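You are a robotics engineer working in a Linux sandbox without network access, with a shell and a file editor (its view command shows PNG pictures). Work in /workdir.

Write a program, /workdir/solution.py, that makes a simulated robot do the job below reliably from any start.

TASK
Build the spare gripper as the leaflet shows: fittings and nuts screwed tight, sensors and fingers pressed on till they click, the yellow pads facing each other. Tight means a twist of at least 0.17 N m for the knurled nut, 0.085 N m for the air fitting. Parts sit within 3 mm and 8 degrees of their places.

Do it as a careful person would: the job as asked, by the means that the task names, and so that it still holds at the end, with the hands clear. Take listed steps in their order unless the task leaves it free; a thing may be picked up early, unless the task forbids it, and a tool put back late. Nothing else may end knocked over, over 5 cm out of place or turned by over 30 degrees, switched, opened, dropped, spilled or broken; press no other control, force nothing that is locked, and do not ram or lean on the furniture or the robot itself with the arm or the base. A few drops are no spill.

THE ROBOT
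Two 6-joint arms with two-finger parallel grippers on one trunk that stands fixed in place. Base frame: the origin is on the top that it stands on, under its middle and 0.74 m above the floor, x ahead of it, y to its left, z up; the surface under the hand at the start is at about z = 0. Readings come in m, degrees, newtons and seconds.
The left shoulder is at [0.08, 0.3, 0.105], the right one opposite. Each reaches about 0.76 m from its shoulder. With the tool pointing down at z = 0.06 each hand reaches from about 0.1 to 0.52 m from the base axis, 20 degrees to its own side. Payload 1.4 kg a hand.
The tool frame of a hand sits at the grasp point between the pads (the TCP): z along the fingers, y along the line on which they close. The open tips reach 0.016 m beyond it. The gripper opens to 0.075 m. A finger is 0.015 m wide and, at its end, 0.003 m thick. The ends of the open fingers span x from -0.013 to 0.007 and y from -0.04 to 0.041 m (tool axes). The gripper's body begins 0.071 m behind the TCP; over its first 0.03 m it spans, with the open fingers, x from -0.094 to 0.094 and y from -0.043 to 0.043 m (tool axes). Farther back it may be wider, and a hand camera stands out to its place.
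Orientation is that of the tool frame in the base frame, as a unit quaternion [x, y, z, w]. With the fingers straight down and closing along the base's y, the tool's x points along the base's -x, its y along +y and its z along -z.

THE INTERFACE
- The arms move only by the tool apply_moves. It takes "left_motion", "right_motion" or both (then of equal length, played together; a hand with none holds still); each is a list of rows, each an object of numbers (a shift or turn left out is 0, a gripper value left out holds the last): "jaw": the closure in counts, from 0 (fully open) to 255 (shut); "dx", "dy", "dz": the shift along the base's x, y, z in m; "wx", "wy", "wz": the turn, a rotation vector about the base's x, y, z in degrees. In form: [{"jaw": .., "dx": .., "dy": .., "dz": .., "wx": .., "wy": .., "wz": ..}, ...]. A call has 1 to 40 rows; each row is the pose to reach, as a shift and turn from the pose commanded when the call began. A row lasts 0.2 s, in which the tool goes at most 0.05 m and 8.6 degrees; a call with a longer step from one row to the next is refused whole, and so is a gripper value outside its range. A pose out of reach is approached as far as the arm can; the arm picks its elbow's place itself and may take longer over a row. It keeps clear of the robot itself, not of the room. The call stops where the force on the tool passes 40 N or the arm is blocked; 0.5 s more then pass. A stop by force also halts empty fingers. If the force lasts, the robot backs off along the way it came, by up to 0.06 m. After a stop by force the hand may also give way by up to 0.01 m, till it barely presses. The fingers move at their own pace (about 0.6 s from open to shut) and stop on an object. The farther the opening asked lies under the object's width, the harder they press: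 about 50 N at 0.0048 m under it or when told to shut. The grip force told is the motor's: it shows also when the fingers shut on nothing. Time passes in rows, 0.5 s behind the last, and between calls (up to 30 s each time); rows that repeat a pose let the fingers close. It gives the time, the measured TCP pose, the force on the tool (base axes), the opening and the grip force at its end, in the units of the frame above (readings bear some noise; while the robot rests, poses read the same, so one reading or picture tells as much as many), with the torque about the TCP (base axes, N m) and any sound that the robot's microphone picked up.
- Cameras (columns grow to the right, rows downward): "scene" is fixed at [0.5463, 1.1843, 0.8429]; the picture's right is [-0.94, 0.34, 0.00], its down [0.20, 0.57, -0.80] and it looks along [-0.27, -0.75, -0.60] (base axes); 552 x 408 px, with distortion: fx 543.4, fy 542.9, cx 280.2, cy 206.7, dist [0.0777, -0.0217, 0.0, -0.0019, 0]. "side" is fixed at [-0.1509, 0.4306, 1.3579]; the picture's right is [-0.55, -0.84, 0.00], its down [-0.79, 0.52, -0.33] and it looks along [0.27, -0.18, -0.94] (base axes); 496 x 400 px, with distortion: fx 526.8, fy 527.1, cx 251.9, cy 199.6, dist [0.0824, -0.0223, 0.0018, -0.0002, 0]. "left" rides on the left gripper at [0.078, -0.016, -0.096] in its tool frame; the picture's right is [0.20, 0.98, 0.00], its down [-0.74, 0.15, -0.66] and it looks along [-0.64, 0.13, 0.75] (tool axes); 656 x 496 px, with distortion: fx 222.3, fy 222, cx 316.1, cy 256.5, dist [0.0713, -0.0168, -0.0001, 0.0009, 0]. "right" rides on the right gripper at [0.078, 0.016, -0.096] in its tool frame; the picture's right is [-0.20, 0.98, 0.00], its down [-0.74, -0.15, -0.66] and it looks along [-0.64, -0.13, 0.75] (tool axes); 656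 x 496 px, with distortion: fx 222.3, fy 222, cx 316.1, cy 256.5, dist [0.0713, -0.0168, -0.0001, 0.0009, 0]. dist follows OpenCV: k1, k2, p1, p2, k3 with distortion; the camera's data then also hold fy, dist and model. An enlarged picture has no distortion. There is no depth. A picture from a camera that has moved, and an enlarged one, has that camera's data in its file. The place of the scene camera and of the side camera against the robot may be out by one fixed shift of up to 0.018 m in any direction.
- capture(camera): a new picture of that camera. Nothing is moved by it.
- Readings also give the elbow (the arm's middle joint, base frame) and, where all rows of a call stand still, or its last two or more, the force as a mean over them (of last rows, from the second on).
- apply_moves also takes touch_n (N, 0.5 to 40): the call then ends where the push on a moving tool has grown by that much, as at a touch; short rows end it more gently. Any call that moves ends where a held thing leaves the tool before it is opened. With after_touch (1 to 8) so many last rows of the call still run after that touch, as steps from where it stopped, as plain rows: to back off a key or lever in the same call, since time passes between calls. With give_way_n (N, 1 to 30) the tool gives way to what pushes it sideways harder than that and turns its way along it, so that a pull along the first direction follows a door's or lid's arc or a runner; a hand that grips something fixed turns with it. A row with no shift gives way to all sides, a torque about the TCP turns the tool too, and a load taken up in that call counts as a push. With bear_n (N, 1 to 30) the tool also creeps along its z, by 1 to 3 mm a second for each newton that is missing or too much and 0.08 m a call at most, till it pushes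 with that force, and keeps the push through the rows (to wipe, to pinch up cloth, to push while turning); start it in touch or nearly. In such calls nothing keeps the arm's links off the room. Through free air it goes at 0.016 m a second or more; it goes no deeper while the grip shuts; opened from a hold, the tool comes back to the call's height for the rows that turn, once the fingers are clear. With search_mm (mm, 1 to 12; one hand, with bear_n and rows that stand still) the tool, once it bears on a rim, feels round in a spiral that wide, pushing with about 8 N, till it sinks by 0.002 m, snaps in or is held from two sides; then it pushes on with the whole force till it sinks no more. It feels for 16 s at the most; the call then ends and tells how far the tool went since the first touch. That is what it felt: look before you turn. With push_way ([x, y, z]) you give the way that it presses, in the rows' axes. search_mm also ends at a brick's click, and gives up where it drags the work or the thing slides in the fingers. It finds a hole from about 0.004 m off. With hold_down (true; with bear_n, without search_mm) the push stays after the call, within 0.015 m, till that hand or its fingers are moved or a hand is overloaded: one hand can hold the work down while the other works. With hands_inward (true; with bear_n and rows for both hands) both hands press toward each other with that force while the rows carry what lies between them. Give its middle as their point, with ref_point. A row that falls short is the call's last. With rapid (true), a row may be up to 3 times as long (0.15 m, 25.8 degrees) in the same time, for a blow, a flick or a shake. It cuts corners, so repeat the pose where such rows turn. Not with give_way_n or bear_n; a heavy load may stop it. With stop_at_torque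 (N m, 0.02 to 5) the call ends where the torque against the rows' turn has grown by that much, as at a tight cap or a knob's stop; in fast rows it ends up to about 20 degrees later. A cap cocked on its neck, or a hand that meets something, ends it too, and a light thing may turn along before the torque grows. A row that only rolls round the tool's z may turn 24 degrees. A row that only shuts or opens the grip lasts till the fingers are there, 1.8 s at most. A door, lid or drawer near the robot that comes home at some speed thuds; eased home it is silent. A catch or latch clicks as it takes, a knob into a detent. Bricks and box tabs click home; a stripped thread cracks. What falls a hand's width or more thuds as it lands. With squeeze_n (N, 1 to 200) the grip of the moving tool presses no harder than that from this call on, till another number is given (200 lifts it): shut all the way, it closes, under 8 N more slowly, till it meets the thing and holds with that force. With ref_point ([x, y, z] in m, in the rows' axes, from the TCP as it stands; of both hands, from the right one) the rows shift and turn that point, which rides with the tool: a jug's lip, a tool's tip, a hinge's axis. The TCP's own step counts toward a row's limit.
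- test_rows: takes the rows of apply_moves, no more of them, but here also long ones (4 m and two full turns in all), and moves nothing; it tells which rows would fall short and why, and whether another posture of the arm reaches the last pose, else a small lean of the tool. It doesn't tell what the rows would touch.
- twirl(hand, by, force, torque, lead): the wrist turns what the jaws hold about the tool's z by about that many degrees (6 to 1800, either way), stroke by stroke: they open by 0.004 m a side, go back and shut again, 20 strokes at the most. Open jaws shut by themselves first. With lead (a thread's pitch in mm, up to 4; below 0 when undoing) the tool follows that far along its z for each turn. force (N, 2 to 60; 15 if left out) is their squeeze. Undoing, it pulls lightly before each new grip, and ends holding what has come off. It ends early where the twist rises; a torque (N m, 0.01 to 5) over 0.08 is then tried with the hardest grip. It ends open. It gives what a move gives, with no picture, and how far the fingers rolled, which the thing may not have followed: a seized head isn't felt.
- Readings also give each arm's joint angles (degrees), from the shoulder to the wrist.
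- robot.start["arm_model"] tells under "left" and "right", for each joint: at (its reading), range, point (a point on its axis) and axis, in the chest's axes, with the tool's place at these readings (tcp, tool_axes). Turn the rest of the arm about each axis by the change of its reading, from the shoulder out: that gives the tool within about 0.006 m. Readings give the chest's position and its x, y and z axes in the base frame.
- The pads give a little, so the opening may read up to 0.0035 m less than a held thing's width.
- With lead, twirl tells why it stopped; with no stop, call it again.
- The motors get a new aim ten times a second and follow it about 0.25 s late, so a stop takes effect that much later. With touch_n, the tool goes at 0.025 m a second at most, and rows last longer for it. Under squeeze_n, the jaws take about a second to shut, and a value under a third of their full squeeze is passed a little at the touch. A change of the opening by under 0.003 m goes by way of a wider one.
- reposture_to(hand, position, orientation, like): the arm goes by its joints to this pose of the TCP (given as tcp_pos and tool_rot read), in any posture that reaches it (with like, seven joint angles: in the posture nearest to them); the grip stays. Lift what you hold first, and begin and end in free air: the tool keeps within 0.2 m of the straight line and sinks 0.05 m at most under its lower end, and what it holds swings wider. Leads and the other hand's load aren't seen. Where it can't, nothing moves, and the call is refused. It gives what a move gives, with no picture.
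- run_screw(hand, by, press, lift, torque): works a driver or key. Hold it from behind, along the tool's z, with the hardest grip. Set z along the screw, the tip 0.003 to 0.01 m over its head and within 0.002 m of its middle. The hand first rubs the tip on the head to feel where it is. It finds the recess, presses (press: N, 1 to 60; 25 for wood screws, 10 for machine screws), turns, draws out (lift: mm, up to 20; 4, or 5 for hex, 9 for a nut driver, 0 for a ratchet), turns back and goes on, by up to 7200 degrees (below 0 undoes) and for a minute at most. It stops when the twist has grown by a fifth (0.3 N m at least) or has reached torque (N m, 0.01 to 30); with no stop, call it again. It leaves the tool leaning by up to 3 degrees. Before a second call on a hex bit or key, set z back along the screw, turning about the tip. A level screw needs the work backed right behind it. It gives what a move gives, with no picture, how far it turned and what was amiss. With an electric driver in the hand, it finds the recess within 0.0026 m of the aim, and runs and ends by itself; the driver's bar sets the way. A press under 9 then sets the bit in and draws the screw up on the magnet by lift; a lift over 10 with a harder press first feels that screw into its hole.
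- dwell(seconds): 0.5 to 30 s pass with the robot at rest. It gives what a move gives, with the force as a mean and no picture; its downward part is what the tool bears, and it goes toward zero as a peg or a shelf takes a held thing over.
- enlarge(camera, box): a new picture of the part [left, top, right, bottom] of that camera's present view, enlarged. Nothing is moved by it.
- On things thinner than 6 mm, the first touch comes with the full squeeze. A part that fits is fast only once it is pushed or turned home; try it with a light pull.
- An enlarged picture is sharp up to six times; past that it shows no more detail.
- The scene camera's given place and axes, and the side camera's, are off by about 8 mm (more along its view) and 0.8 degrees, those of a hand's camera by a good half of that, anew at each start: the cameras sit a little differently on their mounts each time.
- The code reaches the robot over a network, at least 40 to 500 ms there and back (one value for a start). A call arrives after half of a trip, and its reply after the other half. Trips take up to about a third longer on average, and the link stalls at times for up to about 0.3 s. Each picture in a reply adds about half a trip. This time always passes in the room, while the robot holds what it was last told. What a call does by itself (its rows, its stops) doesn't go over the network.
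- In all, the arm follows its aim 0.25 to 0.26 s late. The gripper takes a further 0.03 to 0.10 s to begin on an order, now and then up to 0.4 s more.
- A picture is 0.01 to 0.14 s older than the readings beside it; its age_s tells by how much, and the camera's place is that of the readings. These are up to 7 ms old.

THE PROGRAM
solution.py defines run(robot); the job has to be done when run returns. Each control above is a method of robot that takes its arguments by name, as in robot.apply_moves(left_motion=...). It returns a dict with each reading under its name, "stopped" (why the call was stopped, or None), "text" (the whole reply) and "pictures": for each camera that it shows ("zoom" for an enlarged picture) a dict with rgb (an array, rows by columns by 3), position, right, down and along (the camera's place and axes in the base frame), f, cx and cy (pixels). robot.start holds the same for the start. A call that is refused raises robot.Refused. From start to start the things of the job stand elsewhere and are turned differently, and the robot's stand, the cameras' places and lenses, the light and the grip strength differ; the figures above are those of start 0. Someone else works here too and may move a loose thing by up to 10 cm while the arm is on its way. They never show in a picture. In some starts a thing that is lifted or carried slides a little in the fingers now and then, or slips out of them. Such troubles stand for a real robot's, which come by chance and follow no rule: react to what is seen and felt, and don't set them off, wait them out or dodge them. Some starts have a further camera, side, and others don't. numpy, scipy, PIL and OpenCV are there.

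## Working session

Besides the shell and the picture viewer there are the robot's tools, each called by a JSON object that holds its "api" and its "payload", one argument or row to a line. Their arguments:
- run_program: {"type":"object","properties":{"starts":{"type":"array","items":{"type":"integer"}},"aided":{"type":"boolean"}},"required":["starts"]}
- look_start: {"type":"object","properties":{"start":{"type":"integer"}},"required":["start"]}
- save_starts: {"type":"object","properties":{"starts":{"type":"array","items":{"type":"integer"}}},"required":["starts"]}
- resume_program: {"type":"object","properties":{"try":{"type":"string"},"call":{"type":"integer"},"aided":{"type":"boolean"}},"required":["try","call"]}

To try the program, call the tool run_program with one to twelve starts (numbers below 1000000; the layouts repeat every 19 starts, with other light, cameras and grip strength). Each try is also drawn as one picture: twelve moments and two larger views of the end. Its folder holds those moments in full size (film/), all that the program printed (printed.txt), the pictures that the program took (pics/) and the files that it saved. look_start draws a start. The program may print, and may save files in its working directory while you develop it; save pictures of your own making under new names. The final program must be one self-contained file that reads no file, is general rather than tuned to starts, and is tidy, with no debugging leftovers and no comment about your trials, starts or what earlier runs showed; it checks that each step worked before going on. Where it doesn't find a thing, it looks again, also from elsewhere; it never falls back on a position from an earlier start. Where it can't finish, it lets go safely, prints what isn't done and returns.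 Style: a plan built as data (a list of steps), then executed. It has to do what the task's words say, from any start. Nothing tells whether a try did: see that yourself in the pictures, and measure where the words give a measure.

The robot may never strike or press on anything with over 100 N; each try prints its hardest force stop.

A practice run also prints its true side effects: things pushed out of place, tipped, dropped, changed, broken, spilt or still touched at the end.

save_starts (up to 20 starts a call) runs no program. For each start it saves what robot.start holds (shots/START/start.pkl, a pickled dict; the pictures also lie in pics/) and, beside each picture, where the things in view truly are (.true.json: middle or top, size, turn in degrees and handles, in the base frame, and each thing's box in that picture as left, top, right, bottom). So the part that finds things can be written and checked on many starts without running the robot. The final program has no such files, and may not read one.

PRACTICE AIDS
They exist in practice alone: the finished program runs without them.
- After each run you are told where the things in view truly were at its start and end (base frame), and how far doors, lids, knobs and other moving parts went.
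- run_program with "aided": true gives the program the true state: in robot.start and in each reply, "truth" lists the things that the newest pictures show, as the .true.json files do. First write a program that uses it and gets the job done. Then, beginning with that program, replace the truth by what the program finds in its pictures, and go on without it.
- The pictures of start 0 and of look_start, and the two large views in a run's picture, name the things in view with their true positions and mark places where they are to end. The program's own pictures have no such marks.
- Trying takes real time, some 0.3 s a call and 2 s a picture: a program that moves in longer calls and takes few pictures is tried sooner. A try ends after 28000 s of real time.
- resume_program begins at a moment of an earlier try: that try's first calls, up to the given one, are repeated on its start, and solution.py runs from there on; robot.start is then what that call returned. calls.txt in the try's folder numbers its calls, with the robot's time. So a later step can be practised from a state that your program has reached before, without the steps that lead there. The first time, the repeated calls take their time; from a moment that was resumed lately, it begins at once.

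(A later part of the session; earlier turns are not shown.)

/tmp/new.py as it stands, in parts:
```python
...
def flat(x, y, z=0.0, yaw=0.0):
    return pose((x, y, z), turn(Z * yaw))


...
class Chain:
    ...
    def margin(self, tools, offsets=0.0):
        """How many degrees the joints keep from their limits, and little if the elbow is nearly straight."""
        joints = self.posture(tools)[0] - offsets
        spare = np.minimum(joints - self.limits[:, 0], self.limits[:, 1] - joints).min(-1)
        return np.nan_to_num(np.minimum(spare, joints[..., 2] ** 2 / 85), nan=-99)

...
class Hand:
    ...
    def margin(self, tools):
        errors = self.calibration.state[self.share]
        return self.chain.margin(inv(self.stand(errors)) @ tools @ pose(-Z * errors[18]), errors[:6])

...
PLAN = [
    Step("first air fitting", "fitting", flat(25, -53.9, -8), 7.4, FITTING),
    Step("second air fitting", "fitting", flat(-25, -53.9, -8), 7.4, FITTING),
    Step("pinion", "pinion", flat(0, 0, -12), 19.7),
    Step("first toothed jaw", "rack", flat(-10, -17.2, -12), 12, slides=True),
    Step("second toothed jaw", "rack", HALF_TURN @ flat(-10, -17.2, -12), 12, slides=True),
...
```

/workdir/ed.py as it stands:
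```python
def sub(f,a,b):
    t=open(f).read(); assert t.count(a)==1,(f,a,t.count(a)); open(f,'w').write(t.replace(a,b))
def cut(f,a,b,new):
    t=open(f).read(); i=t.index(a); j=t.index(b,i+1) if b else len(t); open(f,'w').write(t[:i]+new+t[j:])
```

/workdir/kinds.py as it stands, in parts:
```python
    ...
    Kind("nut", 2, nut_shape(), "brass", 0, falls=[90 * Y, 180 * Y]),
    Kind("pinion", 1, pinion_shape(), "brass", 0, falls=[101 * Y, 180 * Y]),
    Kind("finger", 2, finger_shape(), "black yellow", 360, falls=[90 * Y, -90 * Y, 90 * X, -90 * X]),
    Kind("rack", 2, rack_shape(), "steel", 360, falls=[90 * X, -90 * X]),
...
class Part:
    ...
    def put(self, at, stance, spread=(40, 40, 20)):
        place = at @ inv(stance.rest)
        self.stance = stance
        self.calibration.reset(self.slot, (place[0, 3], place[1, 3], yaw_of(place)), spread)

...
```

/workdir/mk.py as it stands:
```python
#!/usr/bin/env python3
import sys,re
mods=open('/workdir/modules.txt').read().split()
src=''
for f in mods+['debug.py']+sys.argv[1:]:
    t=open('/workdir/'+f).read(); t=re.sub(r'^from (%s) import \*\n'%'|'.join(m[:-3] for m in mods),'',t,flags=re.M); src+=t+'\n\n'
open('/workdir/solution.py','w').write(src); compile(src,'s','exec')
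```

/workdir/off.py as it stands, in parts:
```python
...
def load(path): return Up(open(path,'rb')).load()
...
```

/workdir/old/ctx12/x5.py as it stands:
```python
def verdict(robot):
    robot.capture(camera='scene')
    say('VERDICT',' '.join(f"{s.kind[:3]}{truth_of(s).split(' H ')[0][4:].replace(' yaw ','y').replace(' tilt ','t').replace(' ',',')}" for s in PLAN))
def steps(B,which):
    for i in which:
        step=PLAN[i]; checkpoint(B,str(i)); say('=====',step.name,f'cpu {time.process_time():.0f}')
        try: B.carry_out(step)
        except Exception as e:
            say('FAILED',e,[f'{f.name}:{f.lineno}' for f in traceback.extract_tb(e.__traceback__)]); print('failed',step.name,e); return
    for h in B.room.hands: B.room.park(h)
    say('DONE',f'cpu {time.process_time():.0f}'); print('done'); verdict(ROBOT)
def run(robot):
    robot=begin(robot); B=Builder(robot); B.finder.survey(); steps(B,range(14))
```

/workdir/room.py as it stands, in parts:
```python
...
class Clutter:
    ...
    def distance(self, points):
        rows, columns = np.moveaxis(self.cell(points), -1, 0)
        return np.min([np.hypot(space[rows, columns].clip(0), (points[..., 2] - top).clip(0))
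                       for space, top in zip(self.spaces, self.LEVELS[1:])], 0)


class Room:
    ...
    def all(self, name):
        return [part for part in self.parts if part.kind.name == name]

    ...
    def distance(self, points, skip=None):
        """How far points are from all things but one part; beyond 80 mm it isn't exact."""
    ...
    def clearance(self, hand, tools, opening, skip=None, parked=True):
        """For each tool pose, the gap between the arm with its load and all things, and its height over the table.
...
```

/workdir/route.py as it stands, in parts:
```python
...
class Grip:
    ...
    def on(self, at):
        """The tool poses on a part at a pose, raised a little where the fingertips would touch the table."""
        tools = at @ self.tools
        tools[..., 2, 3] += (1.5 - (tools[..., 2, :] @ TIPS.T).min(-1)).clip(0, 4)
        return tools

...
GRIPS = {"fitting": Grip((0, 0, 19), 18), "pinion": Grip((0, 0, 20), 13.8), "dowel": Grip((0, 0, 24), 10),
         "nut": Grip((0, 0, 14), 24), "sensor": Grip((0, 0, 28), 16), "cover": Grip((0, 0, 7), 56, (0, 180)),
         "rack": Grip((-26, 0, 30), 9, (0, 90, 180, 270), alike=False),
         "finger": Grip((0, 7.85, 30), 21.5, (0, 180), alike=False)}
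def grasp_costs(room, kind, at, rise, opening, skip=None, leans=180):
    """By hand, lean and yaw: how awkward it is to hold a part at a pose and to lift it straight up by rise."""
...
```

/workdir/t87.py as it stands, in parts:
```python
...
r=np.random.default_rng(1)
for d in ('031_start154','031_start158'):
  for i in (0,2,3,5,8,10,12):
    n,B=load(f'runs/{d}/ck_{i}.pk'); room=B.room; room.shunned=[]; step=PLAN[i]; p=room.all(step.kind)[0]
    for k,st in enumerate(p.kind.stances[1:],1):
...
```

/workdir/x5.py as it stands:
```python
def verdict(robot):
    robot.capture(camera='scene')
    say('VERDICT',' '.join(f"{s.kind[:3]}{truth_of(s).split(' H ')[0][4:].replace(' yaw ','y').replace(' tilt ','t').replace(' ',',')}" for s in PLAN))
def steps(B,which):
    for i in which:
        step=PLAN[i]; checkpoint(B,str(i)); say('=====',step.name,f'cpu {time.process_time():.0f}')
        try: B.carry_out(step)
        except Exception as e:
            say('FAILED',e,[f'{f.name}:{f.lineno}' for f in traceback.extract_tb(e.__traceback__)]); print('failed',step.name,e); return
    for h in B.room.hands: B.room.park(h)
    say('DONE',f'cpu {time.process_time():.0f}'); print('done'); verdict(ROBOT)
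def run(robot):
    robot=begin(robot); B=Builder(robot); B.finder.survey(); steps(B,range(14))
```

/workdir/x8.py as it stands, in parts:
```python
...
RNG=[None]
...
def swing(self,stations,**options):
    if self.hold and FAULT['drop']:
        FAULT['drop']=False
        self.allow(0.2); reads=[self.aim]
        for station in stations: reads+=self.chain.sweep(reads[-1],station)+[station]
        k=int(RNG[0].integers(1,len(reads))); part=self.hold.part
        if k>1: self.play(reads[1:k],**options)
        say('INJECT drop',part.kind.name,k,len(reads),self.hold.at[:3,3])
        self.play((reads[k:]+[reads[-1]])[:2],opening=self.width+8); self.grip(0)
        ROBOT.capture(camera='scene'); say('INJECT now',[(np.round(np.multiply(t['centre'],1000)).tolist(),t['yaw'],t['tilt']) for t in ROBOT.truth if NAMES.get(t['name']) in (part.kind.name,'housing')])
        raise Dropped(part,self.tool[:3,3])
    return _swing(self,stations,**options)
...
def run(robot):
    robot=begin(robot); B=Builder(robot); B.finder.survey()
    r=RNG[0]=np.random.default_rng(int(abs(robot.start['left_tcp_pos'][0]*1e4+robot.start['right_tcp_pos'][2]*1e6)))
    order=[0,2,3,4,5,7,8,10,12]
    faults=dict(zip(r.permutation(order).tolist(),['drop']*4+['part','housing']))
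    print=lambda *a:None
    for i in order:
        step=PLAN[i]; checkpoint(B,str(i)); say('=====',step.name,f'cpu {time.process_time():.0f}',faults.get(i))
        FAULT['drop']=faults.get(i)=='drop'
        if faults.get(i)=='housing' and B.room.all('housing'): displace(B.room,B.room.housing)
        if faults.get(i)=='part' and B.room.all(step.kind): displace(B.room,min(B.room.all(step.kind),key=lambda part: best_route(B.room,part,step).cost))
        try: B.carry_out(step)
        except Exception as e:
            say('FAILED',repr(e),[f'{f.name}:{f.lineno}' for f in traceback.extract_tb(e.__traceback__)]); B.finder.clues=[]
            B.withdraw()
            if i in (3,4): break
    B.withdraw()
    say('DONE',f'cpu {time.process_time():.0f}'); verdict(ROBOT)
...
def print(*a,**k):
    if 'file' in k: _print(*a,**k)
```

```bash
cd /workdir && sed -i 's/falls=\[101 \* Y, 180 \* Y\]/falls=[90 * Y, 180 * Y]/' kinds.py && ./mk.py x5.py && cat > t88.py <<'E'
from off import *
r=np.random.default_rng(1)
d='031_start154'
for i,k in ((8,2),(2,2),(3,1),(10,1),(12,1)):
    n,B=load(f'runs/{d}/ck_{i}.pk'); room=B.room; room.shunned=[]; step=PLAN[i]; p=room.all(step.kind)[0]; st=p.kind.stances[k]; g=GRIPS[step.kind]; bad=0
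    for _ in range(30):
        while True:
            xy=r.uniform((120,-400),(450,400))
            if room.distance(np.array([[*xy,10.]]),p)[0]>p.kind.reach+15: break
        p.put(flat(*xy,0,r.uniform(0,360))@st.rest,st)
        here=grasp_costs(room,p.kind,p.at,10,g.opening,p)
        if np.isinf(here.min()):
            bad+=1
            if bad>2: continue
            T=g.on(p.at); ok=(T[...,2,2]<-0.64)&(np.abs(T[...,2,1])<0.3); h=room.hands[int(xy[1]<0)]
            print(step.kind,k,xy.round(),'margin',h.margin(T[ok]).round()[:8],'clear',np.round(room.clearance(h,T[ok],g.opening,p),1)[:,:8].tolist())
    print(step.kind,k,'bad',bad,'of 30', np.round(here.min((0,2))))
E
OMP_NUM_THREADS=1 python3 t88.py
```

```text
nut 2 [289. 360.] margin [ 0. -4. -6. -6. -4. -0.  5. 12.] clear [[-17.5, -40.0, -11.4, 9.6, 0.1, -13.1, -10.6, -26.8], [-5.6, -5.6, -5.6, -5.6, -5.6, -5.6, -5.6, -5.6]]
nut 2 [ 433. -151.] margin [ -0.  22.  28.   7. -14. -99. -99. -99.] clear [[-3.7, -16.7, -5.5, 4.8, 20.4, -12.3, -39.6, -40.0], [-5.6, -5.6, -5.6, -5.6, -5.6, -5.6, -5.6, -5.6]]
nut 2 bad 30 of 30 [inf inf inf inf inf inf inf inf inf inf inf inf inf inf inf]
pinion 2 [172. 362.] margin [12. 11. 11. 11. 13. 15. 18. 22.] clear [[-27.5, -18.0, -13.5, 10.5, -6.8, -16.2, -21.5, -9.7], [-5.2, -5.2, -5.2, -5.2, -5.2, -5.2, -5.2, -5.2]]
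pinion 2 [ 135. -260.] margin [17. 15. 14. 14. 14. 15. 17. 19.] clear [[-14.4, -13.4, -6.7, -8.1, -17.6, -13.7, -23.1, -1.5], [-5.2, -5.2, -5.2, -5.2, -5.2, -5.2, -5.2, -5.2]]
pinion 2 bad 5 of 30 [inf inf inf inf inf inf inf inf inf inf inf inf inf inf 13.]
rack 1 [131. 246.] margin [-19. -23.   7.  20. -50.  19.] clear [[-45.5, -69.7, -84.6, -40.7, -55.4, -32.7], [-5.2, 0.3, 1.6, 1.6, 0.3, -5.2]]
rack 1 [ 128. -348.] margin [ 19. -45.  20.  10. -21.  18.] clear [[-6.2, -52.4, -36.5, -88.0, -70.9, -39.7], [-5.2, 0.3, 1.6, 1.6, 0.3, -5.2]]
rack 1 bad 11 of 30 [inf inf inf inf inf inf inf inf inf inf inf  1.  3. 13. inf]
sensor 1 [ 195. -325.] margin [  8.   9.   6. -36. -52. -54.  34.  31.] clear [[1.9, 3.1, -6.4, 18.6, 28.0, 25.3, -25.5, -47.8], [-5.2, -12.6, -12.6, -4.3, 0.3, -4.3, 2.3, -2.1]]
sensor 1 [ 143. -340.] margin [ 15.  13.  17. -61. -43. -26.  26.  24.] clear [[-12.3, -11.9, -18.7, -39.8, -27.1, -7.2, -31.5, -11.6], [-5.2, -12.6, -12.6, -4.3, 0.3, -4.3, 2.3, -2.1]]
sensor 1 bad 5 of 30 [inf inf inf inf inf inf inf inf inf inf 20.  1.  1. inf inf]
finger 1 [168. 289.] margin [  2.   6. -38.  28. -55.  12.] clear [[-78.8, -64.4, -66.9, -71.3, 3.1, 8.4], [-3.0, 2.5, 4.8, 4.8, 2.5, -3.0]]
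finger 1 [ 132. -371.] margin [ 17. -40.  24.  16.  -7.  -1.] clear [[-5.6, -35.0, -19.3, -63.1, -54.9, -22.6], [-3.0, 2.5, 4.8, 4.8, 2.5, -3.0]]
finger 1 bad 8 of 30 [inf inf inf inf inf inf inf inf inf inf inf inf inf inf inf]
```

```bash
cd /workdir && python3 - <<'E'
from ed import *
sub('route.py','.min(-1)).clip(0, 4)','.min(-1)).clip(0, 5)')
sub('kinds.py','falls=[90 * Y, -90 * Y, 90 * X, -90 * X])','falls=[90 * Y, -90 * Y])')
sub('x8.py','k=int(RNG[0].integers(1,len(reads))); part','k=int(RNG[0].integers(1,max(2,int(len(reads)*0.6)))); part')
sub('x8.py',"order=[0,2,3,4,5,7,8,10,12]","order=[2,3,4,5,7,8,10,12]")
sub('x8.py',"['drop']*4+['part','housing']","['drop']*5+['part','housing']")
E
./mk.py x5.py && sed -i 's/for i,k in (.*/for i,k in ((8,2),):/' t88.py && OMP_NUM_THREADS=1 python3 t88.py | tail -1; ./mk.py x8.py; tail -2 mem.log
```

```text
nut 2 bad 1 of 30 [inf inf inf inf inf inf inf inf inf inf inf inf inf inf 12.]
tail: cannot open 'mem.log' for reading: No such file or directory
```

{"api": "run_program", "payload": {
  "starts": [202,203,204,205,206,207,208,209],
  "aided": true
}}

```text
start 202: the program crashed; ended at 49 s after 38 calls; force stops 0; side effects: none; picture: runs/033_start202/film.png
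truly, at the start (base frame, m): gripper housing middle [0.352, 0.186, 0.03], turned -79.0 degrees; pinion middle [0.339, 0.024, 0.013], turned -92.0 degrees; gripper cover middle [0.426, 0.453, 0.016], turned -95.0 degrees; toothed jaw middle [0.32, 0.533, 0.018], turned 176.0 degrees; dowel pin middle [0.409, -0.18, 0.014], turned -163.0 degrees; toothed jaw middle [0.289, 0.374, 0.018], turned 116.0 degrees; dowel pin middle [0.278, -0.193, 0.014], turned -32.0 degrees; gripper finger middle [0.183, 0.353, 0.034], turned -1.0 degrees; knurled nut middle [0.196, -0.101, 0.009], turned -173.0 degrees; air fitting middle [0.208, 0.004, 0.018], turned -145.0 degrees; jaw sensor middle [0.484, 0.123, 0.024], turned 72.0 degrees; gripper finger middle [0.462, 0.309, 0.034], turned -2.0 degrees; knurled nut middle [0.145, 0.005, 0.009], turned -121.0 degrees; air fitting middle [0.463, -0.097, 0.018], turned -36.0 degrees; jaw sensor middle [0.262, -0.079, 0.024], turned 21.0 degrees; cover rest middle [0.426, 0.453, 0.006], turned -95.0 degrees
truly, at the end (base frame, m): gripper housing middle [0.352, 0.186, 0.03], turned -79.0 degrees; pinion middle [0.339, 0.024, 0.013], turned -92.0 degrees; gripper cover middle [0.426, 0.453, 0.016], turned -95.0 degrees; toothed jaw middle [0.32, 0.533, 0.018], turned 176.0 degrees; dowel pin middle [0.409, -0.18, 0.014], turned -163.0 degrees; toothed jaw middle [0.289, 0.374, 0.018], turned 116.0 degrees; dowel pin middle [0.278, -0.193, 0.014], turned -32.0 degrees; gripper finger middle [0.183, 0.353, 0.034], turned -1.0 degrees; knurled nut middle [0.196, -0.101, 0.009], turned -173.0 degrees; air fitting middle [0.208, 0.004, 0.018], turned -145.0 degrees; jaw sensor middle [0.484, 0.123, 0.024], turned 72.0 degrees;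 gripper finger middle [0.462, 0.309, 0.034], turned -2.0 degrees; knurled nut middle [0.145, 0.005, 0.009], turned -121.0 degrees; air fitting middle [0.463, -0.097, 0.018], turned -36.0 degrees; jaw sensor middle [0.262, -0.079, 0.024], turned 21.0 degrees; cover rest middle [0.426, 0.453, 0.006], turned -95.0 degrees
Traceback (most recent call last):
  File "solution.py", line 2258, in run
    robot=begin(robot); B=Builder(robot); B.finder.survey()
                                          ~~~~~~~~~~~~~~~^^
  File "solution.py", line 1383, in survey
    self.take_stock(views, TABLE)
    ~~~~~~~~~~~~~~~^^^^^^^^^^^^^^
  File "solution.py", line 1412, in take_stock
    for candidate in self.candidates(views, area, names, dropped, sure):
                     ~~~~~~~~~~~~~~~^^^^^^^^^^^^^^^^^^^^^^^^^^^^^^^^^^^
  File "solution.py", line 1427, in candidates
    for candidate in spot(kind, kind.stances[:1] if upright and kind is not dropped else kind.stances, views, area,
                     ~~~~^^^^^^^^^^^^^^^^^^^^^^^^^^^^^^^^^^^^^^^^^^^^^^^^^^^^^^^^^^^^^^^^^^^^^^^^^^^^^^^^^^^^^^^^^^
  File "solution.py", line 854, in spot
    for score, poses in stance.sweep(views, area, others, 4 * kind.count + 12 * (stance.size < 15 or stance.upright and stance.size < 100)):
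                        ~~~~~~~~~~~~^^^^^^^^^^^^^^^^^^^^^^^^^^^^^^^^^^^^^^^^^^^^^^^^^^^^^^^^^^^^^^^^^^^^^^^^^^^^^^^^^^^^^^^^^^^^^^^^^^^^^^^
  File "solution.py", line 594, in sweep
    border = int(np.linalg.norm(np.vstack(self.probes)[:, :2], axis=1).max() / self.step) + 1
                 ~~~~~~~~~~~~~~~~~~~~~~~~~~~~~~~~~~~~~~~~~~~~~~~~~~~~~~~~~^^
ValueError: zero-size array to reduction operation maximum which has no identity

start 203: the program crashed; ended at 65 s after 38 calls; force stops 0; side effects: none; picture: runs/033_start203/film.png
truly, at the start (base frame, m): gripper housing middle [0.264, 0.083, 0.03], turned -39.0 degrees; pinion middle [0.443, 0.097, 0.013], turned -124.0 degrees; gripper cover middle [0.433, 0.34, 0.016], turned -61.0 degrees; toothed jaw middle [0.315, 0.447, 0.018], turned -59.0 degrees; dowel pin middle [0.207, -0.255, 0.014], turned -11.0 degrees; toothed jaw middle [0.303, 0.342, 0.018], turned -135.0 degrees; dowel pin middle [0.255, -0.236, 0.014], turned -41.0 degrees; gripper finger middle [0.539, 0.423, 0.034], turned -178.0 degrees; knurled nut middle [0.253, -0.34, 0.009], turned 8.0 degrees; air fitting middle [0.513, 0.119, 0.018], turned 16.0 degrees; jaw sensor middle [0.506, 0.024, 0.024], turned -82.0 degrees; gripper finger middle [0.453, 0.21, 0.034], turned -143.0 degrees; knurled nut middle [0.471, -0.322, 0.009], turned -6.0 degrees; air fitting middle [0.27, -0.109, 0.018], turned 152.0 degrees; jaw sensor middle [0.435, -0.077, 0.024], turned 64.0 degrees; cover rest middle [0.433, 0.34, 0.006], turned -61.0 degrees
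truly, at the end (base frame, m): gripper housing middle [0.264, 0.083, 0.03], turned -39.0 degrees; pinion middle [0.443, 0.097, 0.013], turned -124.0 degrees; gripper cover middle [0.433, 0.34, 0.016], turned -61.0 degrees; toothed jaw middle [0.315, 0.447, 0.018], turned -59.0 degrees; dowel pin middle [0.207, -0.255, 0.014], turned -11.0 degrees; toothed jaw middle [0.303, 0.342, 0.018], turned -135.0 degrees; dowel pin middle [0.255, -0.236, 0.014], turned -41.0 degrees; gripper finger middle [0.539, 0.423, 0.034], turned -178.0 degrees; knurled nut middle [0.253, -0.34, 0.009], turned 8.0 degrees; air fitting middle [0.513, 0.119, 0.018], turned 16.0 degrees; jaw sensor middle [0.506, 0.024, 0.024], turned -82.0 degrees; gripper finger middle [0.453, 0.21, 0.034], turned -143.0 degrees; knurled nut middle [0.471, -0.322, 0.009], turned -6.0 degrees; air fitting middle [0.27, -0.109, 0.018], turned 152.0 degrees; jaw sensor middle [0.435, -0.077, 0.024], turned 64.0 degrees; cover rest middle [0.433, 0.34, 0.006], turned -61.0 degrees
Traceback (most recent call last):
  File "solution.py", line 2258, in run
    robot=begin(robot); B=Builder(robot); B.finder.survey()
                                          ~~~~~~~~~~~~~~~^^
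  File "solution.py", line 1383, in survey
    self.take_stock(views, TABLE)
    ~~~~~~~~~~~~~~~^^^^^^^^^^^^^^
  File "solution.py", line 1412, in take_stock
    for candidate in self.candidates(views, area, names, dropped, sure):
                     ~~~~~~~~~~~~~~~^^^^^^^^^^^^^^^^^^^^^^^^^^^^^^^^^^^
  File "solution.py", line 1427, in candidates
    for candidate in spot(kind, kind.stances[:1] if upright and kind is not dropped else kind.stances, views, area,
                     ~~~~^^^^^^^^^^^^^^^^^^^^^^^^^^^^^^^^^^^^^^^^^^^^^^^^^^^^^^^^^^^^^^^^^^^^^^^^^^^^^^^^^^^^^^^^^^
  File "solution.py", line 854, in spot
    for score, poses in stance.sweep(views, area, others, 4 * kind.count + 12 * (stance.size < 15 or stance.upright and stance.size < 100)):
                        ~~~~~~~~~~~~^^^^^^^^^^^^^^^^^^^^^^^^^^^^^^^^^^^^^^^^^^^^^^^^^^^^^^^^^^^^^^^^^^^^^^^^^^^^^^^^^^^^^^^^^^^^^^^^^^^^^^^
  File "solution.py", line 594, in sweep
    border = int(np.linalg.norm(np.vstack(self.probes)[:, :2], axis=1).max() / self.step) + 1
                 ~~~~~~~~~~~~~~~~~~~~~~~~~~~~~~~~~~~~~~~~~~~~~~~~~~~~~~~~~^^
ValueError: zero-size array to reduction operation maximum which has no identity

start 204: the program ran to its end; ended at 1298 s after 765 calls; force stops 0; side effects: none; picture: runs/033_start204/film.png
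truly, at the start (base frame, m): gripper housing middle [0.287, 0.223, 0.03], turned -96.0 degrees; pinion middle [0.408, -0.032, 0.013], turned 31.0 degrees; gripper cover middle [0.269, 0.44, 0.016], turned -68.0 degrees; toothed jaw middle [0.36, 0.069, 0.018], turned 11.0 degrees; dowel pin middle [0.086, 0.038, 0.014], turned -41.0 degrees; toothed jaw middle [0.144, 0.136, 0.018], turned -98.0 degrees; dowel pin middle [0.417, 0.211, 0.014], turned -122.0 degrees; gripper finger middle [-0.003, 0.42, 0.034], turned 105.0 degrees; knurled nut middle [0.246, 0.065, 0.009], turned 128.0 degrees; air fitting middle [0.128, -0.01, 0.018], turned 13.0 degrees; jaw sensor middle [0.365, -0.218, 0.024], turned -9.0 degrees; gripper finger middle [0.134, 0.542, 0.034], turned 94.0 degrees; knurled nut middle [0.058, 0.159, 0.009], turned -67.0 degrees; air fitting middle [0.201, 0.069, 0.018], turned 8.0 degrees; jaw sensor middle [0.12, 0.037, 0.024], turned -155.0 degrees; cover rest middle [0.269, 0.44, 0.006], turned -68.0 degrees
truly, at the end (base frame, m): gripper housing middle [0.288, 0.222, 0.03], turned -95.0 degrees; gripper cover middle [0.291, 0.221, 0.042], turned -95.0 degrees; toothed jaw middle [0.274, 0.234, 0.044], turned -95.0 degrees; dowel pin middle [0.266, 0.153, 0.04], turned -16.0 degrees; toothed jaw middle [0.307, 0.211, 0.044], turned 85.0 degrees; dowel pin middle [0.433, 0.186, 0.005], turned -146.0 degrees; gripper finger middle [-0.003, 0.42, 0.034], turned 105.0 degrees; knurled nut middle [0.298, 0.15, 0.055], turned 144.0 degrees; air fitting middle [0.128, -0.01, 0.018], turned 13.0 degrees; jaw sensor middle [0.34, 0.193, 0.044], turned 15.0 degrees; gripper finger middle [0.143, 0.532, 0.019], turned 61.0 degrees; knurled nut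 middle [0.058, 0.159, 0.009], turned -67.0 degrees; air fitting middle [0.201, 0.069, 0.018], turned 8.0 degrees; jaw sensor middle [0.15, 0.0, 0.008], turned 178.0 degrees; cover rest middle [0.269, 0.44, 0.006], turned -68.0 degrees; pin holder middle [0.303, -0.07, 0.013], turned -90.0 degrees

start 205: the program crashed; ended at 52 s after 38 calls; force stops 0; side effects: none; picture: runs/033_start205/film.png
truly, at the start (base frame, m): gripper housing middle [0.358, 0.004, 0.03], turned 64.0 degrees; pinion middle [0.508, -0.122, 0.013], turned 48.0 degrees; gripper cover middle [0.414, 0.239, 0.016], turned -116.0 degrees; toothed jaw middle [0.282, 0.34, 0.018], turned 121.0 degrees; dowel pin middle [0.227, -0.242, 0.014], turned 10.0 degrees; toothed jaw middle [0.299, -0.143, 0.018], turned 11.0 degrees; dowel pin middle [0.491, -0.068, 0.014], turned 74.0 degrees; gripper finger middle [0.195, 0.279, 0.034], turned 126.0 degrees; knurled nut middle [0.535, -0.3, 0.009], turned 175.0 degrees; air fitting middle [0.209, -0.092, 0.018], turned 160.0 degrees; jaw sensor middle [0.187, -0.17, 0.024], turned -138.0 degrees; gripper finger middle [0.224, 0.152, 0.034], turned -137.0 degrees; knurled nut middle [0.285, -0.397, 0.009], turned 32.0 degrees; air fitting middle [0.362, -0.367, 0.018], turned 134.0 degrees; jaw sensor middle [0.506, -0.199, 0.024], turned -59.0 degrees; pin holder middle [0.403, -0.27, 0.013], turned -90.0 degrees
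truly, at the end (base frame, m): gripper housing middle [0.358, 0.004, 0.03], turned 64.0 degrees; pinion middle [0.508, -0.122, 0.013], turned 48.0 degrees; gripper cover middle [0.414, 0.239, 0.016], turned -116.0 degrees; toothed jaw middle [0.282, 0.34, 0.018], turned 121.0 degrees; dowel pin middle [0.227, -0.242, 0.014], turned 10.0 degrees; toothed jaw middle [0.299, -0.143, 0.018], turned 11.0 degrees; dowel pin middle [0.491, -0.068, 0.014], turned 74.0 degrees; gripper finger middle [0.195, 0.279, 0.034], turned 126.0 degrees; knurled nut middle [0.535, -0.3, 0.009], turned 175.0 degrees; air fitting middle [0.209, -0.092, 0.018], turned 160.0 degrees; jaw sensor middle [0.187, -0.17, 0.024], turned -138.0 degrees; gripper finger middle [0.224, 0.152, 0.034], turned -137.0 degrees; knurled nut middle [0.285, -0.397, 0.009], turned 32.0 degrees; air fitting middle [0.362, -0.367, 0.018], turned 134.0 degrees; jaw sensor middle [0.506, -0.199, 0.024], turned -59.0 degrees; heat sink middle [0.283, 0.458, 0.027], turned -86.0 degrees
Traceback (most recent call last):
  File "solution.py", line 2258, in run
    robot=begin(robot); B=Builder(robot); B.finder.survey()
                                          ~~~~~~~~~~~~~~~^^
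  File "solution.py", line 1383, in survey
    self.take_stock(views, TABLE)
    ~~~~~~~~~~~~~~~^^^^^^^^^^^^^^
  File "solution.py", line 1412, in take_stock
    for candidate in self.candidates(views, area, names, dropped, sure):
                     ~~~~~~~~~~~~~~~^^^^^^^^^^^^^^^^^^^^^^^^^^^^^^^^^^^
  File "solution.py", line 1427, in candidates
    for candidate in spot(kind, kind.stances[:1] if upright and kind is not dropped else kind.stances, views, area,
                     ~~~~^^^^^^^^^^^^^^^^^^^^^^^^^^^^^^^^^^^^^^^^^^^^^^^^^^^^^^^^^^^^^^^^^^^^^^^^^^^^^^^^^^^^^^^^^^
  File "solution.py", line 854, in spot
    for score, poses in stance.sweep(views, area, others, 4 * kind.count + 12 * (stance.size < 15 or stance.upright and stance.size < 100)):
                        ~~~~~~~~~~~~^^^^^^^^^^^^^^^^^^^^^^^^^^^^^^^^^^^^^^^^^^^^^^^^^^^^^^^^^^^^^^^^^^^^^^^^^^^^^^^^^^^^^^^^^^^^^^^^^^^^^^^
  File "solution.py", line 594, in sweep
    border = int(np.linalg.norm(np.vstack(self.probes)[:, :2], axis=1).max() / self.step) + 1
                 ~~~~~~~~~~~~~~~~~~~~~~~~~~~~~~~~~~~~~~~~~~~~~~~~~~~~~~~~~^^
ValueError: zero-size array to reduction operation maximum which has no identity

start 206: the program ran to its end; ended at 1373 s after 761 calls; force stops 0; side effects: none; picture: runs/033_start206/film.png
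truly, at the start (base frame, m): gripper housing middle [0.332, 0.068, 0.03], turned -91.0 degrees; pinion middle [0.548, -0.272, 0.013], turned 22.0 degrees; gripper cover middle [0.371, 0.346, 0.016], turned -80.0 degrees; toothed jaw middle [0.227, 0.364, 0.018], turned -24.0 degrees; dowel pin middle [0.439, 0.173, 0.014], turned 156.0 degrees; toothed jaw middle [0.458, 0.329, 0.018], turned 74.0 degrees; dowel pin middle [0.475, -0.033, 0.014], turned 62.0 degrees; gripper finger middle [0.156, 0.427, 0.034], turned 24.0 degrees; knurled nut middle [0.215, 0.066, 0.009], turned -110.0 degrees; air fitting middle [0.179, -0.168, 0.018], turned -14.0 degrees; jaw sensor middle [0.156, 0.086, 0.024], turned 164.0 degrees; gripper finger middle [0.175, 0.182, 0.034], turned 170.0 degrees; knurled nut middle [0.305, -0.195, 0.009], turned -124.0 degrees; air fitting middle [0.388, -0.053, 0.018], turned -93.0 degrees; jaw sensor middle [0.363, -0.288, 0.024], turned -109.0 degrees; cover rest middle [0.371, 0.346, 0.006], turned -80.0 degrees
truly, at the end (base frame, m): gripper housing middle [0.332, 0.068, 0.03], turned -91.0 degrees; pinion middle [0.334, 0.068, 0.039], turned 68.0 degrees; gripper cover middle [0.334, 0.067, 0.042], turned 89.0 degrees; toothed jaw middle [0.317, 0.077, 0.044], turned -90.0 degrees; dowel pin middle [0.439, 0.173, 0.014], turned 156.0 degrees; toothed jaw middle [0.352, 0.058, 0.044], turned 90.0 degrees; dowel pin middle [0.316, -0.003, 0.04], turned -163.0 degrees; gripper finger middle [0.279, 0.433, 0.019], turned -29.0 degrees; knurled nut middle [0.348, -0.003, 0.055], turned -96.0 degrees; air fitting middle [0.179, -0.168, 0.018], turned -14.0 degrees; jaw sensor middle [0.165, 0.051, 0.008], turned -165.0 degrees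; gripper finger middle [0.175, 0.182, 0.034], turned 170.0 degrees; knurled nut middle [0.305, -0.195, 0.009], turned -124.0 degrees; air fitting middle [0.388, -0.053, 0.018], turned -93.0 degrees; jaw sensor middle [0.386, 0.042, 0.044], turned -169.0 degrees; cover rest middle [0.37, 0.346, 0.006], turned -80.0 degrees

start 207: the program crashed; ended at 64 s after 38 calls; force stops 0; side effects: none; picture: runs/033_start207/film.png
truly, at the start (base frame, m): gripper housing middle [0.243, 0.215, 0.03], turned 93.0 degrees; pinion middle [0.302, -0.009, 0.013], turned 154.0 degrees; gripper cover middle [0.368, 0.345, 0.016], turned -90.0 degrees; toothed jaw middle [0.223, 0.102, 0.018], turned -3.0 degrees; toothed jaw middle [0.197, 0.379, 0.018], turned 180.0 degrees; dowel pin middle [0.341, -0.005, 0.014], turned 61.0 degrees; gripper finger middle [0.203, 0.509, 0.034], turned 67.0 degrees; knurled nut middle [0.498, -0.13, 0.009], turned -159.0 degrees; air fitting middle [0.448, -0.151, 0.018], turned -155.0 degrees; jaw sensor middle [0.22, -0.072, 0.024], turned 4.0 degrees; gripper finger middle [0.151, 0.411, 0.01], turned -6.0 degrees; knurled nut middle [0.349, 0.072, 0.009], turned -101.0 degrees; air fitting middle [0.409, 0.076, 0.018], turned 95.0 degrees; jaw sensor middle [0.183, -0.201, 0.024], turned 145.0 degrees; cover rest middle [0.368, 0.345, 0.006], turned -90.0 degrees; gripper leaflet middle [0.551, 0.229, 0.133], turned -95.0 degrees
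truly, at the end (base frame, m): gripper housing middle [0.243, 0.215, 0.03], turned 93.0 degrees; pinion middle [0.302, -0.009, 0.013], turned 154.0 degrees; gripper cover middle [0.368, 0.345, 0.016], turned -90.0 degrees; toothed jaw middle [0.223, 0.102, 0.018], turned -3.0 degrees; dowel pin middle [0.176, 0.04, 0.014], turned -103.0 degrees; toothed jaw middle [0.197, 0.379, 0.018], turned 180.0 degrees; dowel pin middle [0.341, -0.005, 0.014], turned 61.0 degrees; gripper finger middle [0.203, 0.509, 0.034], turned 67.0 degrees; knurled nut middle [0.498, -0.13, 0.009], turned -159.0 degrees; air fitting middle [0.448, -0.151, 0.018], turned -155.0 degrees; jaw sensor middle [0.22, -0.072, 0.024], turned 4.0 degrees; gripper finger middle [0.151, 0.411, 0.01], turned -6.0 degrees; knurled nut middle [0.349, 0.072, 0.009], turned -101.0 degrees; air fitting middle [0.409, 0.076, 0.018], turned 95.0 degrees; jaw sensor middle [0.183, -0.201, 0.024], turned 145.0 degrees; cover rest middle [0.368, 0.345, 0.006], turned -90.0 degrees
Traceback (most recent call last):
  File "solution.py", line 2258, in run
    robot=begin(robot); B=Builder(robot); B.finder.survey()
                                          ~~~~~~~~~~~~~~~^^
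  File "solution.py", line 1383, in survey
    self.take_stock(views, TABLE)
    ~~~~~~~~~~~~~~~^^^^^^^^^^^^^^
  File "solution.py", line 1412, in take_stock
    for candidate in self.candidates(views, area, names, dropped, sure):
                     ~~~~~~~~~~~~~~~^^^^^^^^^^^^^^^^^^^^^^^^^^^^^^^^^^^
  File "solution.py", line 1427, in candidates
    for candidate in spot(kind, kind.stances[:1] if upright and kind is not dropped else kind.stances, views, area,
                     ~~~~^^^^^^^^^^^^^^^^^^^^^^^^^^^^^^^^^^^^^^^^^^^^^^^^^^^^^^^^^^^^^^^^^^^^^^^^^^^^^^^^^^^^^^^^^^
  File "solution.py", line 854, in spot
    for score, poses in stance.sweep(views, area, others, 4 * kind.count + 12 * (stance.size < 15 or stance.upright and stance.size < 100)):
                        ~~~~~~~~~~~~^^^^^^^^^^^^^^^^^^^^^^^^^^^^^^^^^^^^^^^^^^^^^^^^^^^^^^^^^^^^^^^^^^^^^^^^^^^^^^^^^^^^^^^^^^^^^^^^^^^^^^^
  File "solution.py", line 594, in sweep
    border = int(np.linalg.norm(np.vstack(self.probes)[:, :2], axis=1).max() / self.step) + 1
                 ~~~~~~~~~~~~~~~~~~~~~~~~~~~~~~~~~~~~~~~~~~~~~~~~~~~~~~~~~^^
ValueError: zero-size array to reduction operation maximum which has no identity

start 208: the program crashed; ended at 51 s after 38 calls; force stops 0; side effects: none; picture: runs/033_start208/film.png
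truly, at the start (base frame, m): gripper housing middle [0.367, 0.09, 0.03], turned -179.0 degrees; pinion middle [0.484, -0.121, 0.013], turned 1.0 degrees; gripper cover middle [0.467, 0.35, 0.016], turned -80.0 degrees; toothed jaw middle [0.365, 0.328, 0.018], turned 76.0 degrees; dowel pin middle [0.345, -0.201, 0.014], turned 32.0 degrees; toothed jaw middle [0.265, 0.346, 0.018], turned 170.0 degrees; dowel pin middle [0.519, -0.074, 0.014], turned -158.0 degrees; gripper finger middle [0.208, 0.203, 0.034], turned -88.0 degrees; knurled nut middle [0.352, -0.316, 0.009], turned 180.0 degrees; air fitting middle [0.319, -0.246, 0.018], turned 85.0 degrees; jaw sensor middle [0.306, -0.105, 0.024], turned -134.0 degrees; gripper finger middle [0.203, 0.453, 0.034], turned -83.0 degrees; knurled nut middle [0.367, -0.042, 0.009], turned -92.0 degrees; air fitting middle [0.32, -0.16, 0.018], turned 27.0 degrees; jaw sensor middle [0.142, 0.042, 0.024], turned -46.0 degrees; cover rest middle [0.467, 0.35, 0.006], turned -80.0 degrees
truly, at the end (base frame, m): gripper housing middle [0.367, 0.09, 0.03], turned -179.0 degrees; pinion middle [0.484, -0.121, 0.013], turned 1.0 degrees; gripper cover middle [0.467, 0.35, 0.016], turned -80.0 degrees; toothed jaw middle [0.365, 0.328, 0.018], turned 76.0 degrees; dowel pin middle [0.345, -0.201, 0.014], turned 32.0 degrees; toothed jaw middle [0.265, 0.346, 0.018], turned 170.0 degrees; dowel pin middle [0.519, -0.074, 0.014], turned -158.0 degrees; gripper finger middle [0.208, 0.203, 0.034], turned -88.0 degrees; knurled nut middle [0.352, -0.316, 0.009], turned 180.0 degrees; air fitting middle [0.319, -0.246, 0.018], turned 85.0 degrees; jaw sensor middle [0.306, -0.105, 0.024], turned -134.0 degrees; gripper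 finger middle [0.203, 0.453, 0.034], turned -83.0 degrees; knurled nut middle [0.367, -0.042, 0.009], turned -92.0 degrees; air fitting middle [0.32, -0.16, 0.018], turned 27.0 degrees; jaw sensor middle [0.142, 0.042, 0.024], turned -46.0 degrees; pin holder middle [0.403, -0.17, 0.013], turned -90.0 degrees
Traceback (most recent call last):
  File "solution.py", line 2258, in run
    robot=begin(robot); B=Builder(robot); B.finder.survey()
                                          ~~~~~~~~~~~~~~~^^
  File "solution.py", line 1383, in survey
    self.take_stock(views, TABLE)
    ~~~~~~~~~~~~~~~^^^^^^^^^^^^^^
  File "solution.py", line 1412, in take_stock
    for candidate in self.candidates(views, area, names, dropped, sure):
                     ~~~~~~~~~~~~~~~^^^^^^^^^^^^^^^^^^^^^^^^^^^^^^^^^^^
  File "solution.py", line 1427, in candidates
    for candidate in spot(kind, kind.stances[:1] if upright and kind is not dropped else kind.stances, views, area,
                     ~~~~^^^^^^^^^^^^^^^^^^^^^^^^^^^^^^^^^^^^^^^^^^^^^^^^^^^^^^^^^^^^^^^^^^^^^^^^^^^^^^^^^^^^^^^^^^
  File "solution.py", line 854, in spot
    for score, poses in stance.sweep(views, area, others, 4 * kind.count + 12 * (stance.size < 15 or stance.upright and stance.size < 100)):
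                        ~~~~~~~~~~~~^^^^^^^^^^^^^^^^^^^^^^^^^^^^^^^^^^^^^^^^^^^^^^^^^^^^^^^^^^^^^^^^^^^^^^^^^^^^^^^^^^^^^^^^^^^^^^^^^^^^^^^
  File "solution.py", line 594, in sweep
    border = int(np.linalg.norm(np.vstack(self.probes)[:, :2], axis=1).max() / self.step) + 1
                 ~~~~~~~~~~~~~~~~~~~~~~~~~~~~~~~~~~~~~~~~~~~~~~~~~~~~~~~~~^^
ValueError: zero-size array to reduction operation maximum which has no identity

start 209: the program ran to its end; ended at 1302 s after 801 calls; force stops 0; side effects: none; picture: runs/033_start209/film.png
truly, at the start (base frame, m): gripper housing middle [0.363, 0.182, 0.03], turned -91.0 degrees; pinion middle [0.295, 0.058, 0.013], turned 160.0 degrees; gripper cover middle [0.439, 0.409, 0.016], turned -98.0 degrees; toothed jaw middle [0.187, 0.452, 0.018], turned -20.0 degrees; dowel pin middle [0.23, -0.189, 0.014], turned 55.0 degrees; toothed jaw middle [0.483, 0.263, 0.018], turned -89.0 degrees; dowel pin middle [0.2, -0.091, 0.014], turned 20.0 degrees; gripper finger middle [0.429, 0.571, 0.034], turned -34.0 degrees; knurled nut middle [0.298, -0.066, 0.009], turned 117.0 degrees; air fitting middle [0.251, 0.104, 0.018], turned -146.0 degrees; jaw sensor middle [0.501, 0.181, 0.024], turned 33.0 degrees; gripper finger middle [0.34, 0.368, 0.034], turned 63.0 degrees; knurled nut middle [0.226, 0.21, 0.009], turned 99.0 degrees; air fitting middle [0.526, -0.066, 0.018], turned 160.0 degrees; jaw sensor middle [0.386, 0.047, 0.024], turned 122.0 degrees; cover rest middle [0.439, 0.409, 0.006], turned -98.0 degrees
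truly, at the end (base frame, m): gripper housing middle [0.362, 0.181, 0.03], turned -91.0 degrees; pinion middle [0.365, 0.181, 0.039], turned -35.0 degrees; gripper cover middle [0.364, 0.181, 0.042], turned -91.0 degrees; toothed jaw middle [0.382, 0.171, 0.044], turned 89.0 degrees; dowel pin middle [0.346, 0.11, 0.04], turned -170.0 degrees; toothed jaw middle [0.348, 0.192, 0.044], turned -91.0 degrees; dowel pin middle [0.251, -0.044, 0.005], turned 35.0 degrees; gripper finger middle [0.429, 0.571, 0.034], turned -34.0 degrees; knurled nut middle [0.298, -0.066, 0.009], turned 117.0 degrees; air fitting middle [0.251, 0.104, 0.018], turned -146.0 degrees; jaw sensor middle [0.416, 0.155, 0.045], turned -72.0 degrees; gripper finger middle [0.328, 0.411, 0.019], turned 4.0 degrees; knurled nut middle [0.378, 0.11, 0.055], turned 74.0 degrees; air fitting middle [0.526, -0.066, 0.018], turned 160.0 degrees; jaw sensor middle [0.448, 0.046, 0.008], turned 63.0 degrees; cover rest middle [0.439, 0.409, 0.006], turned -98.0 degrees
```

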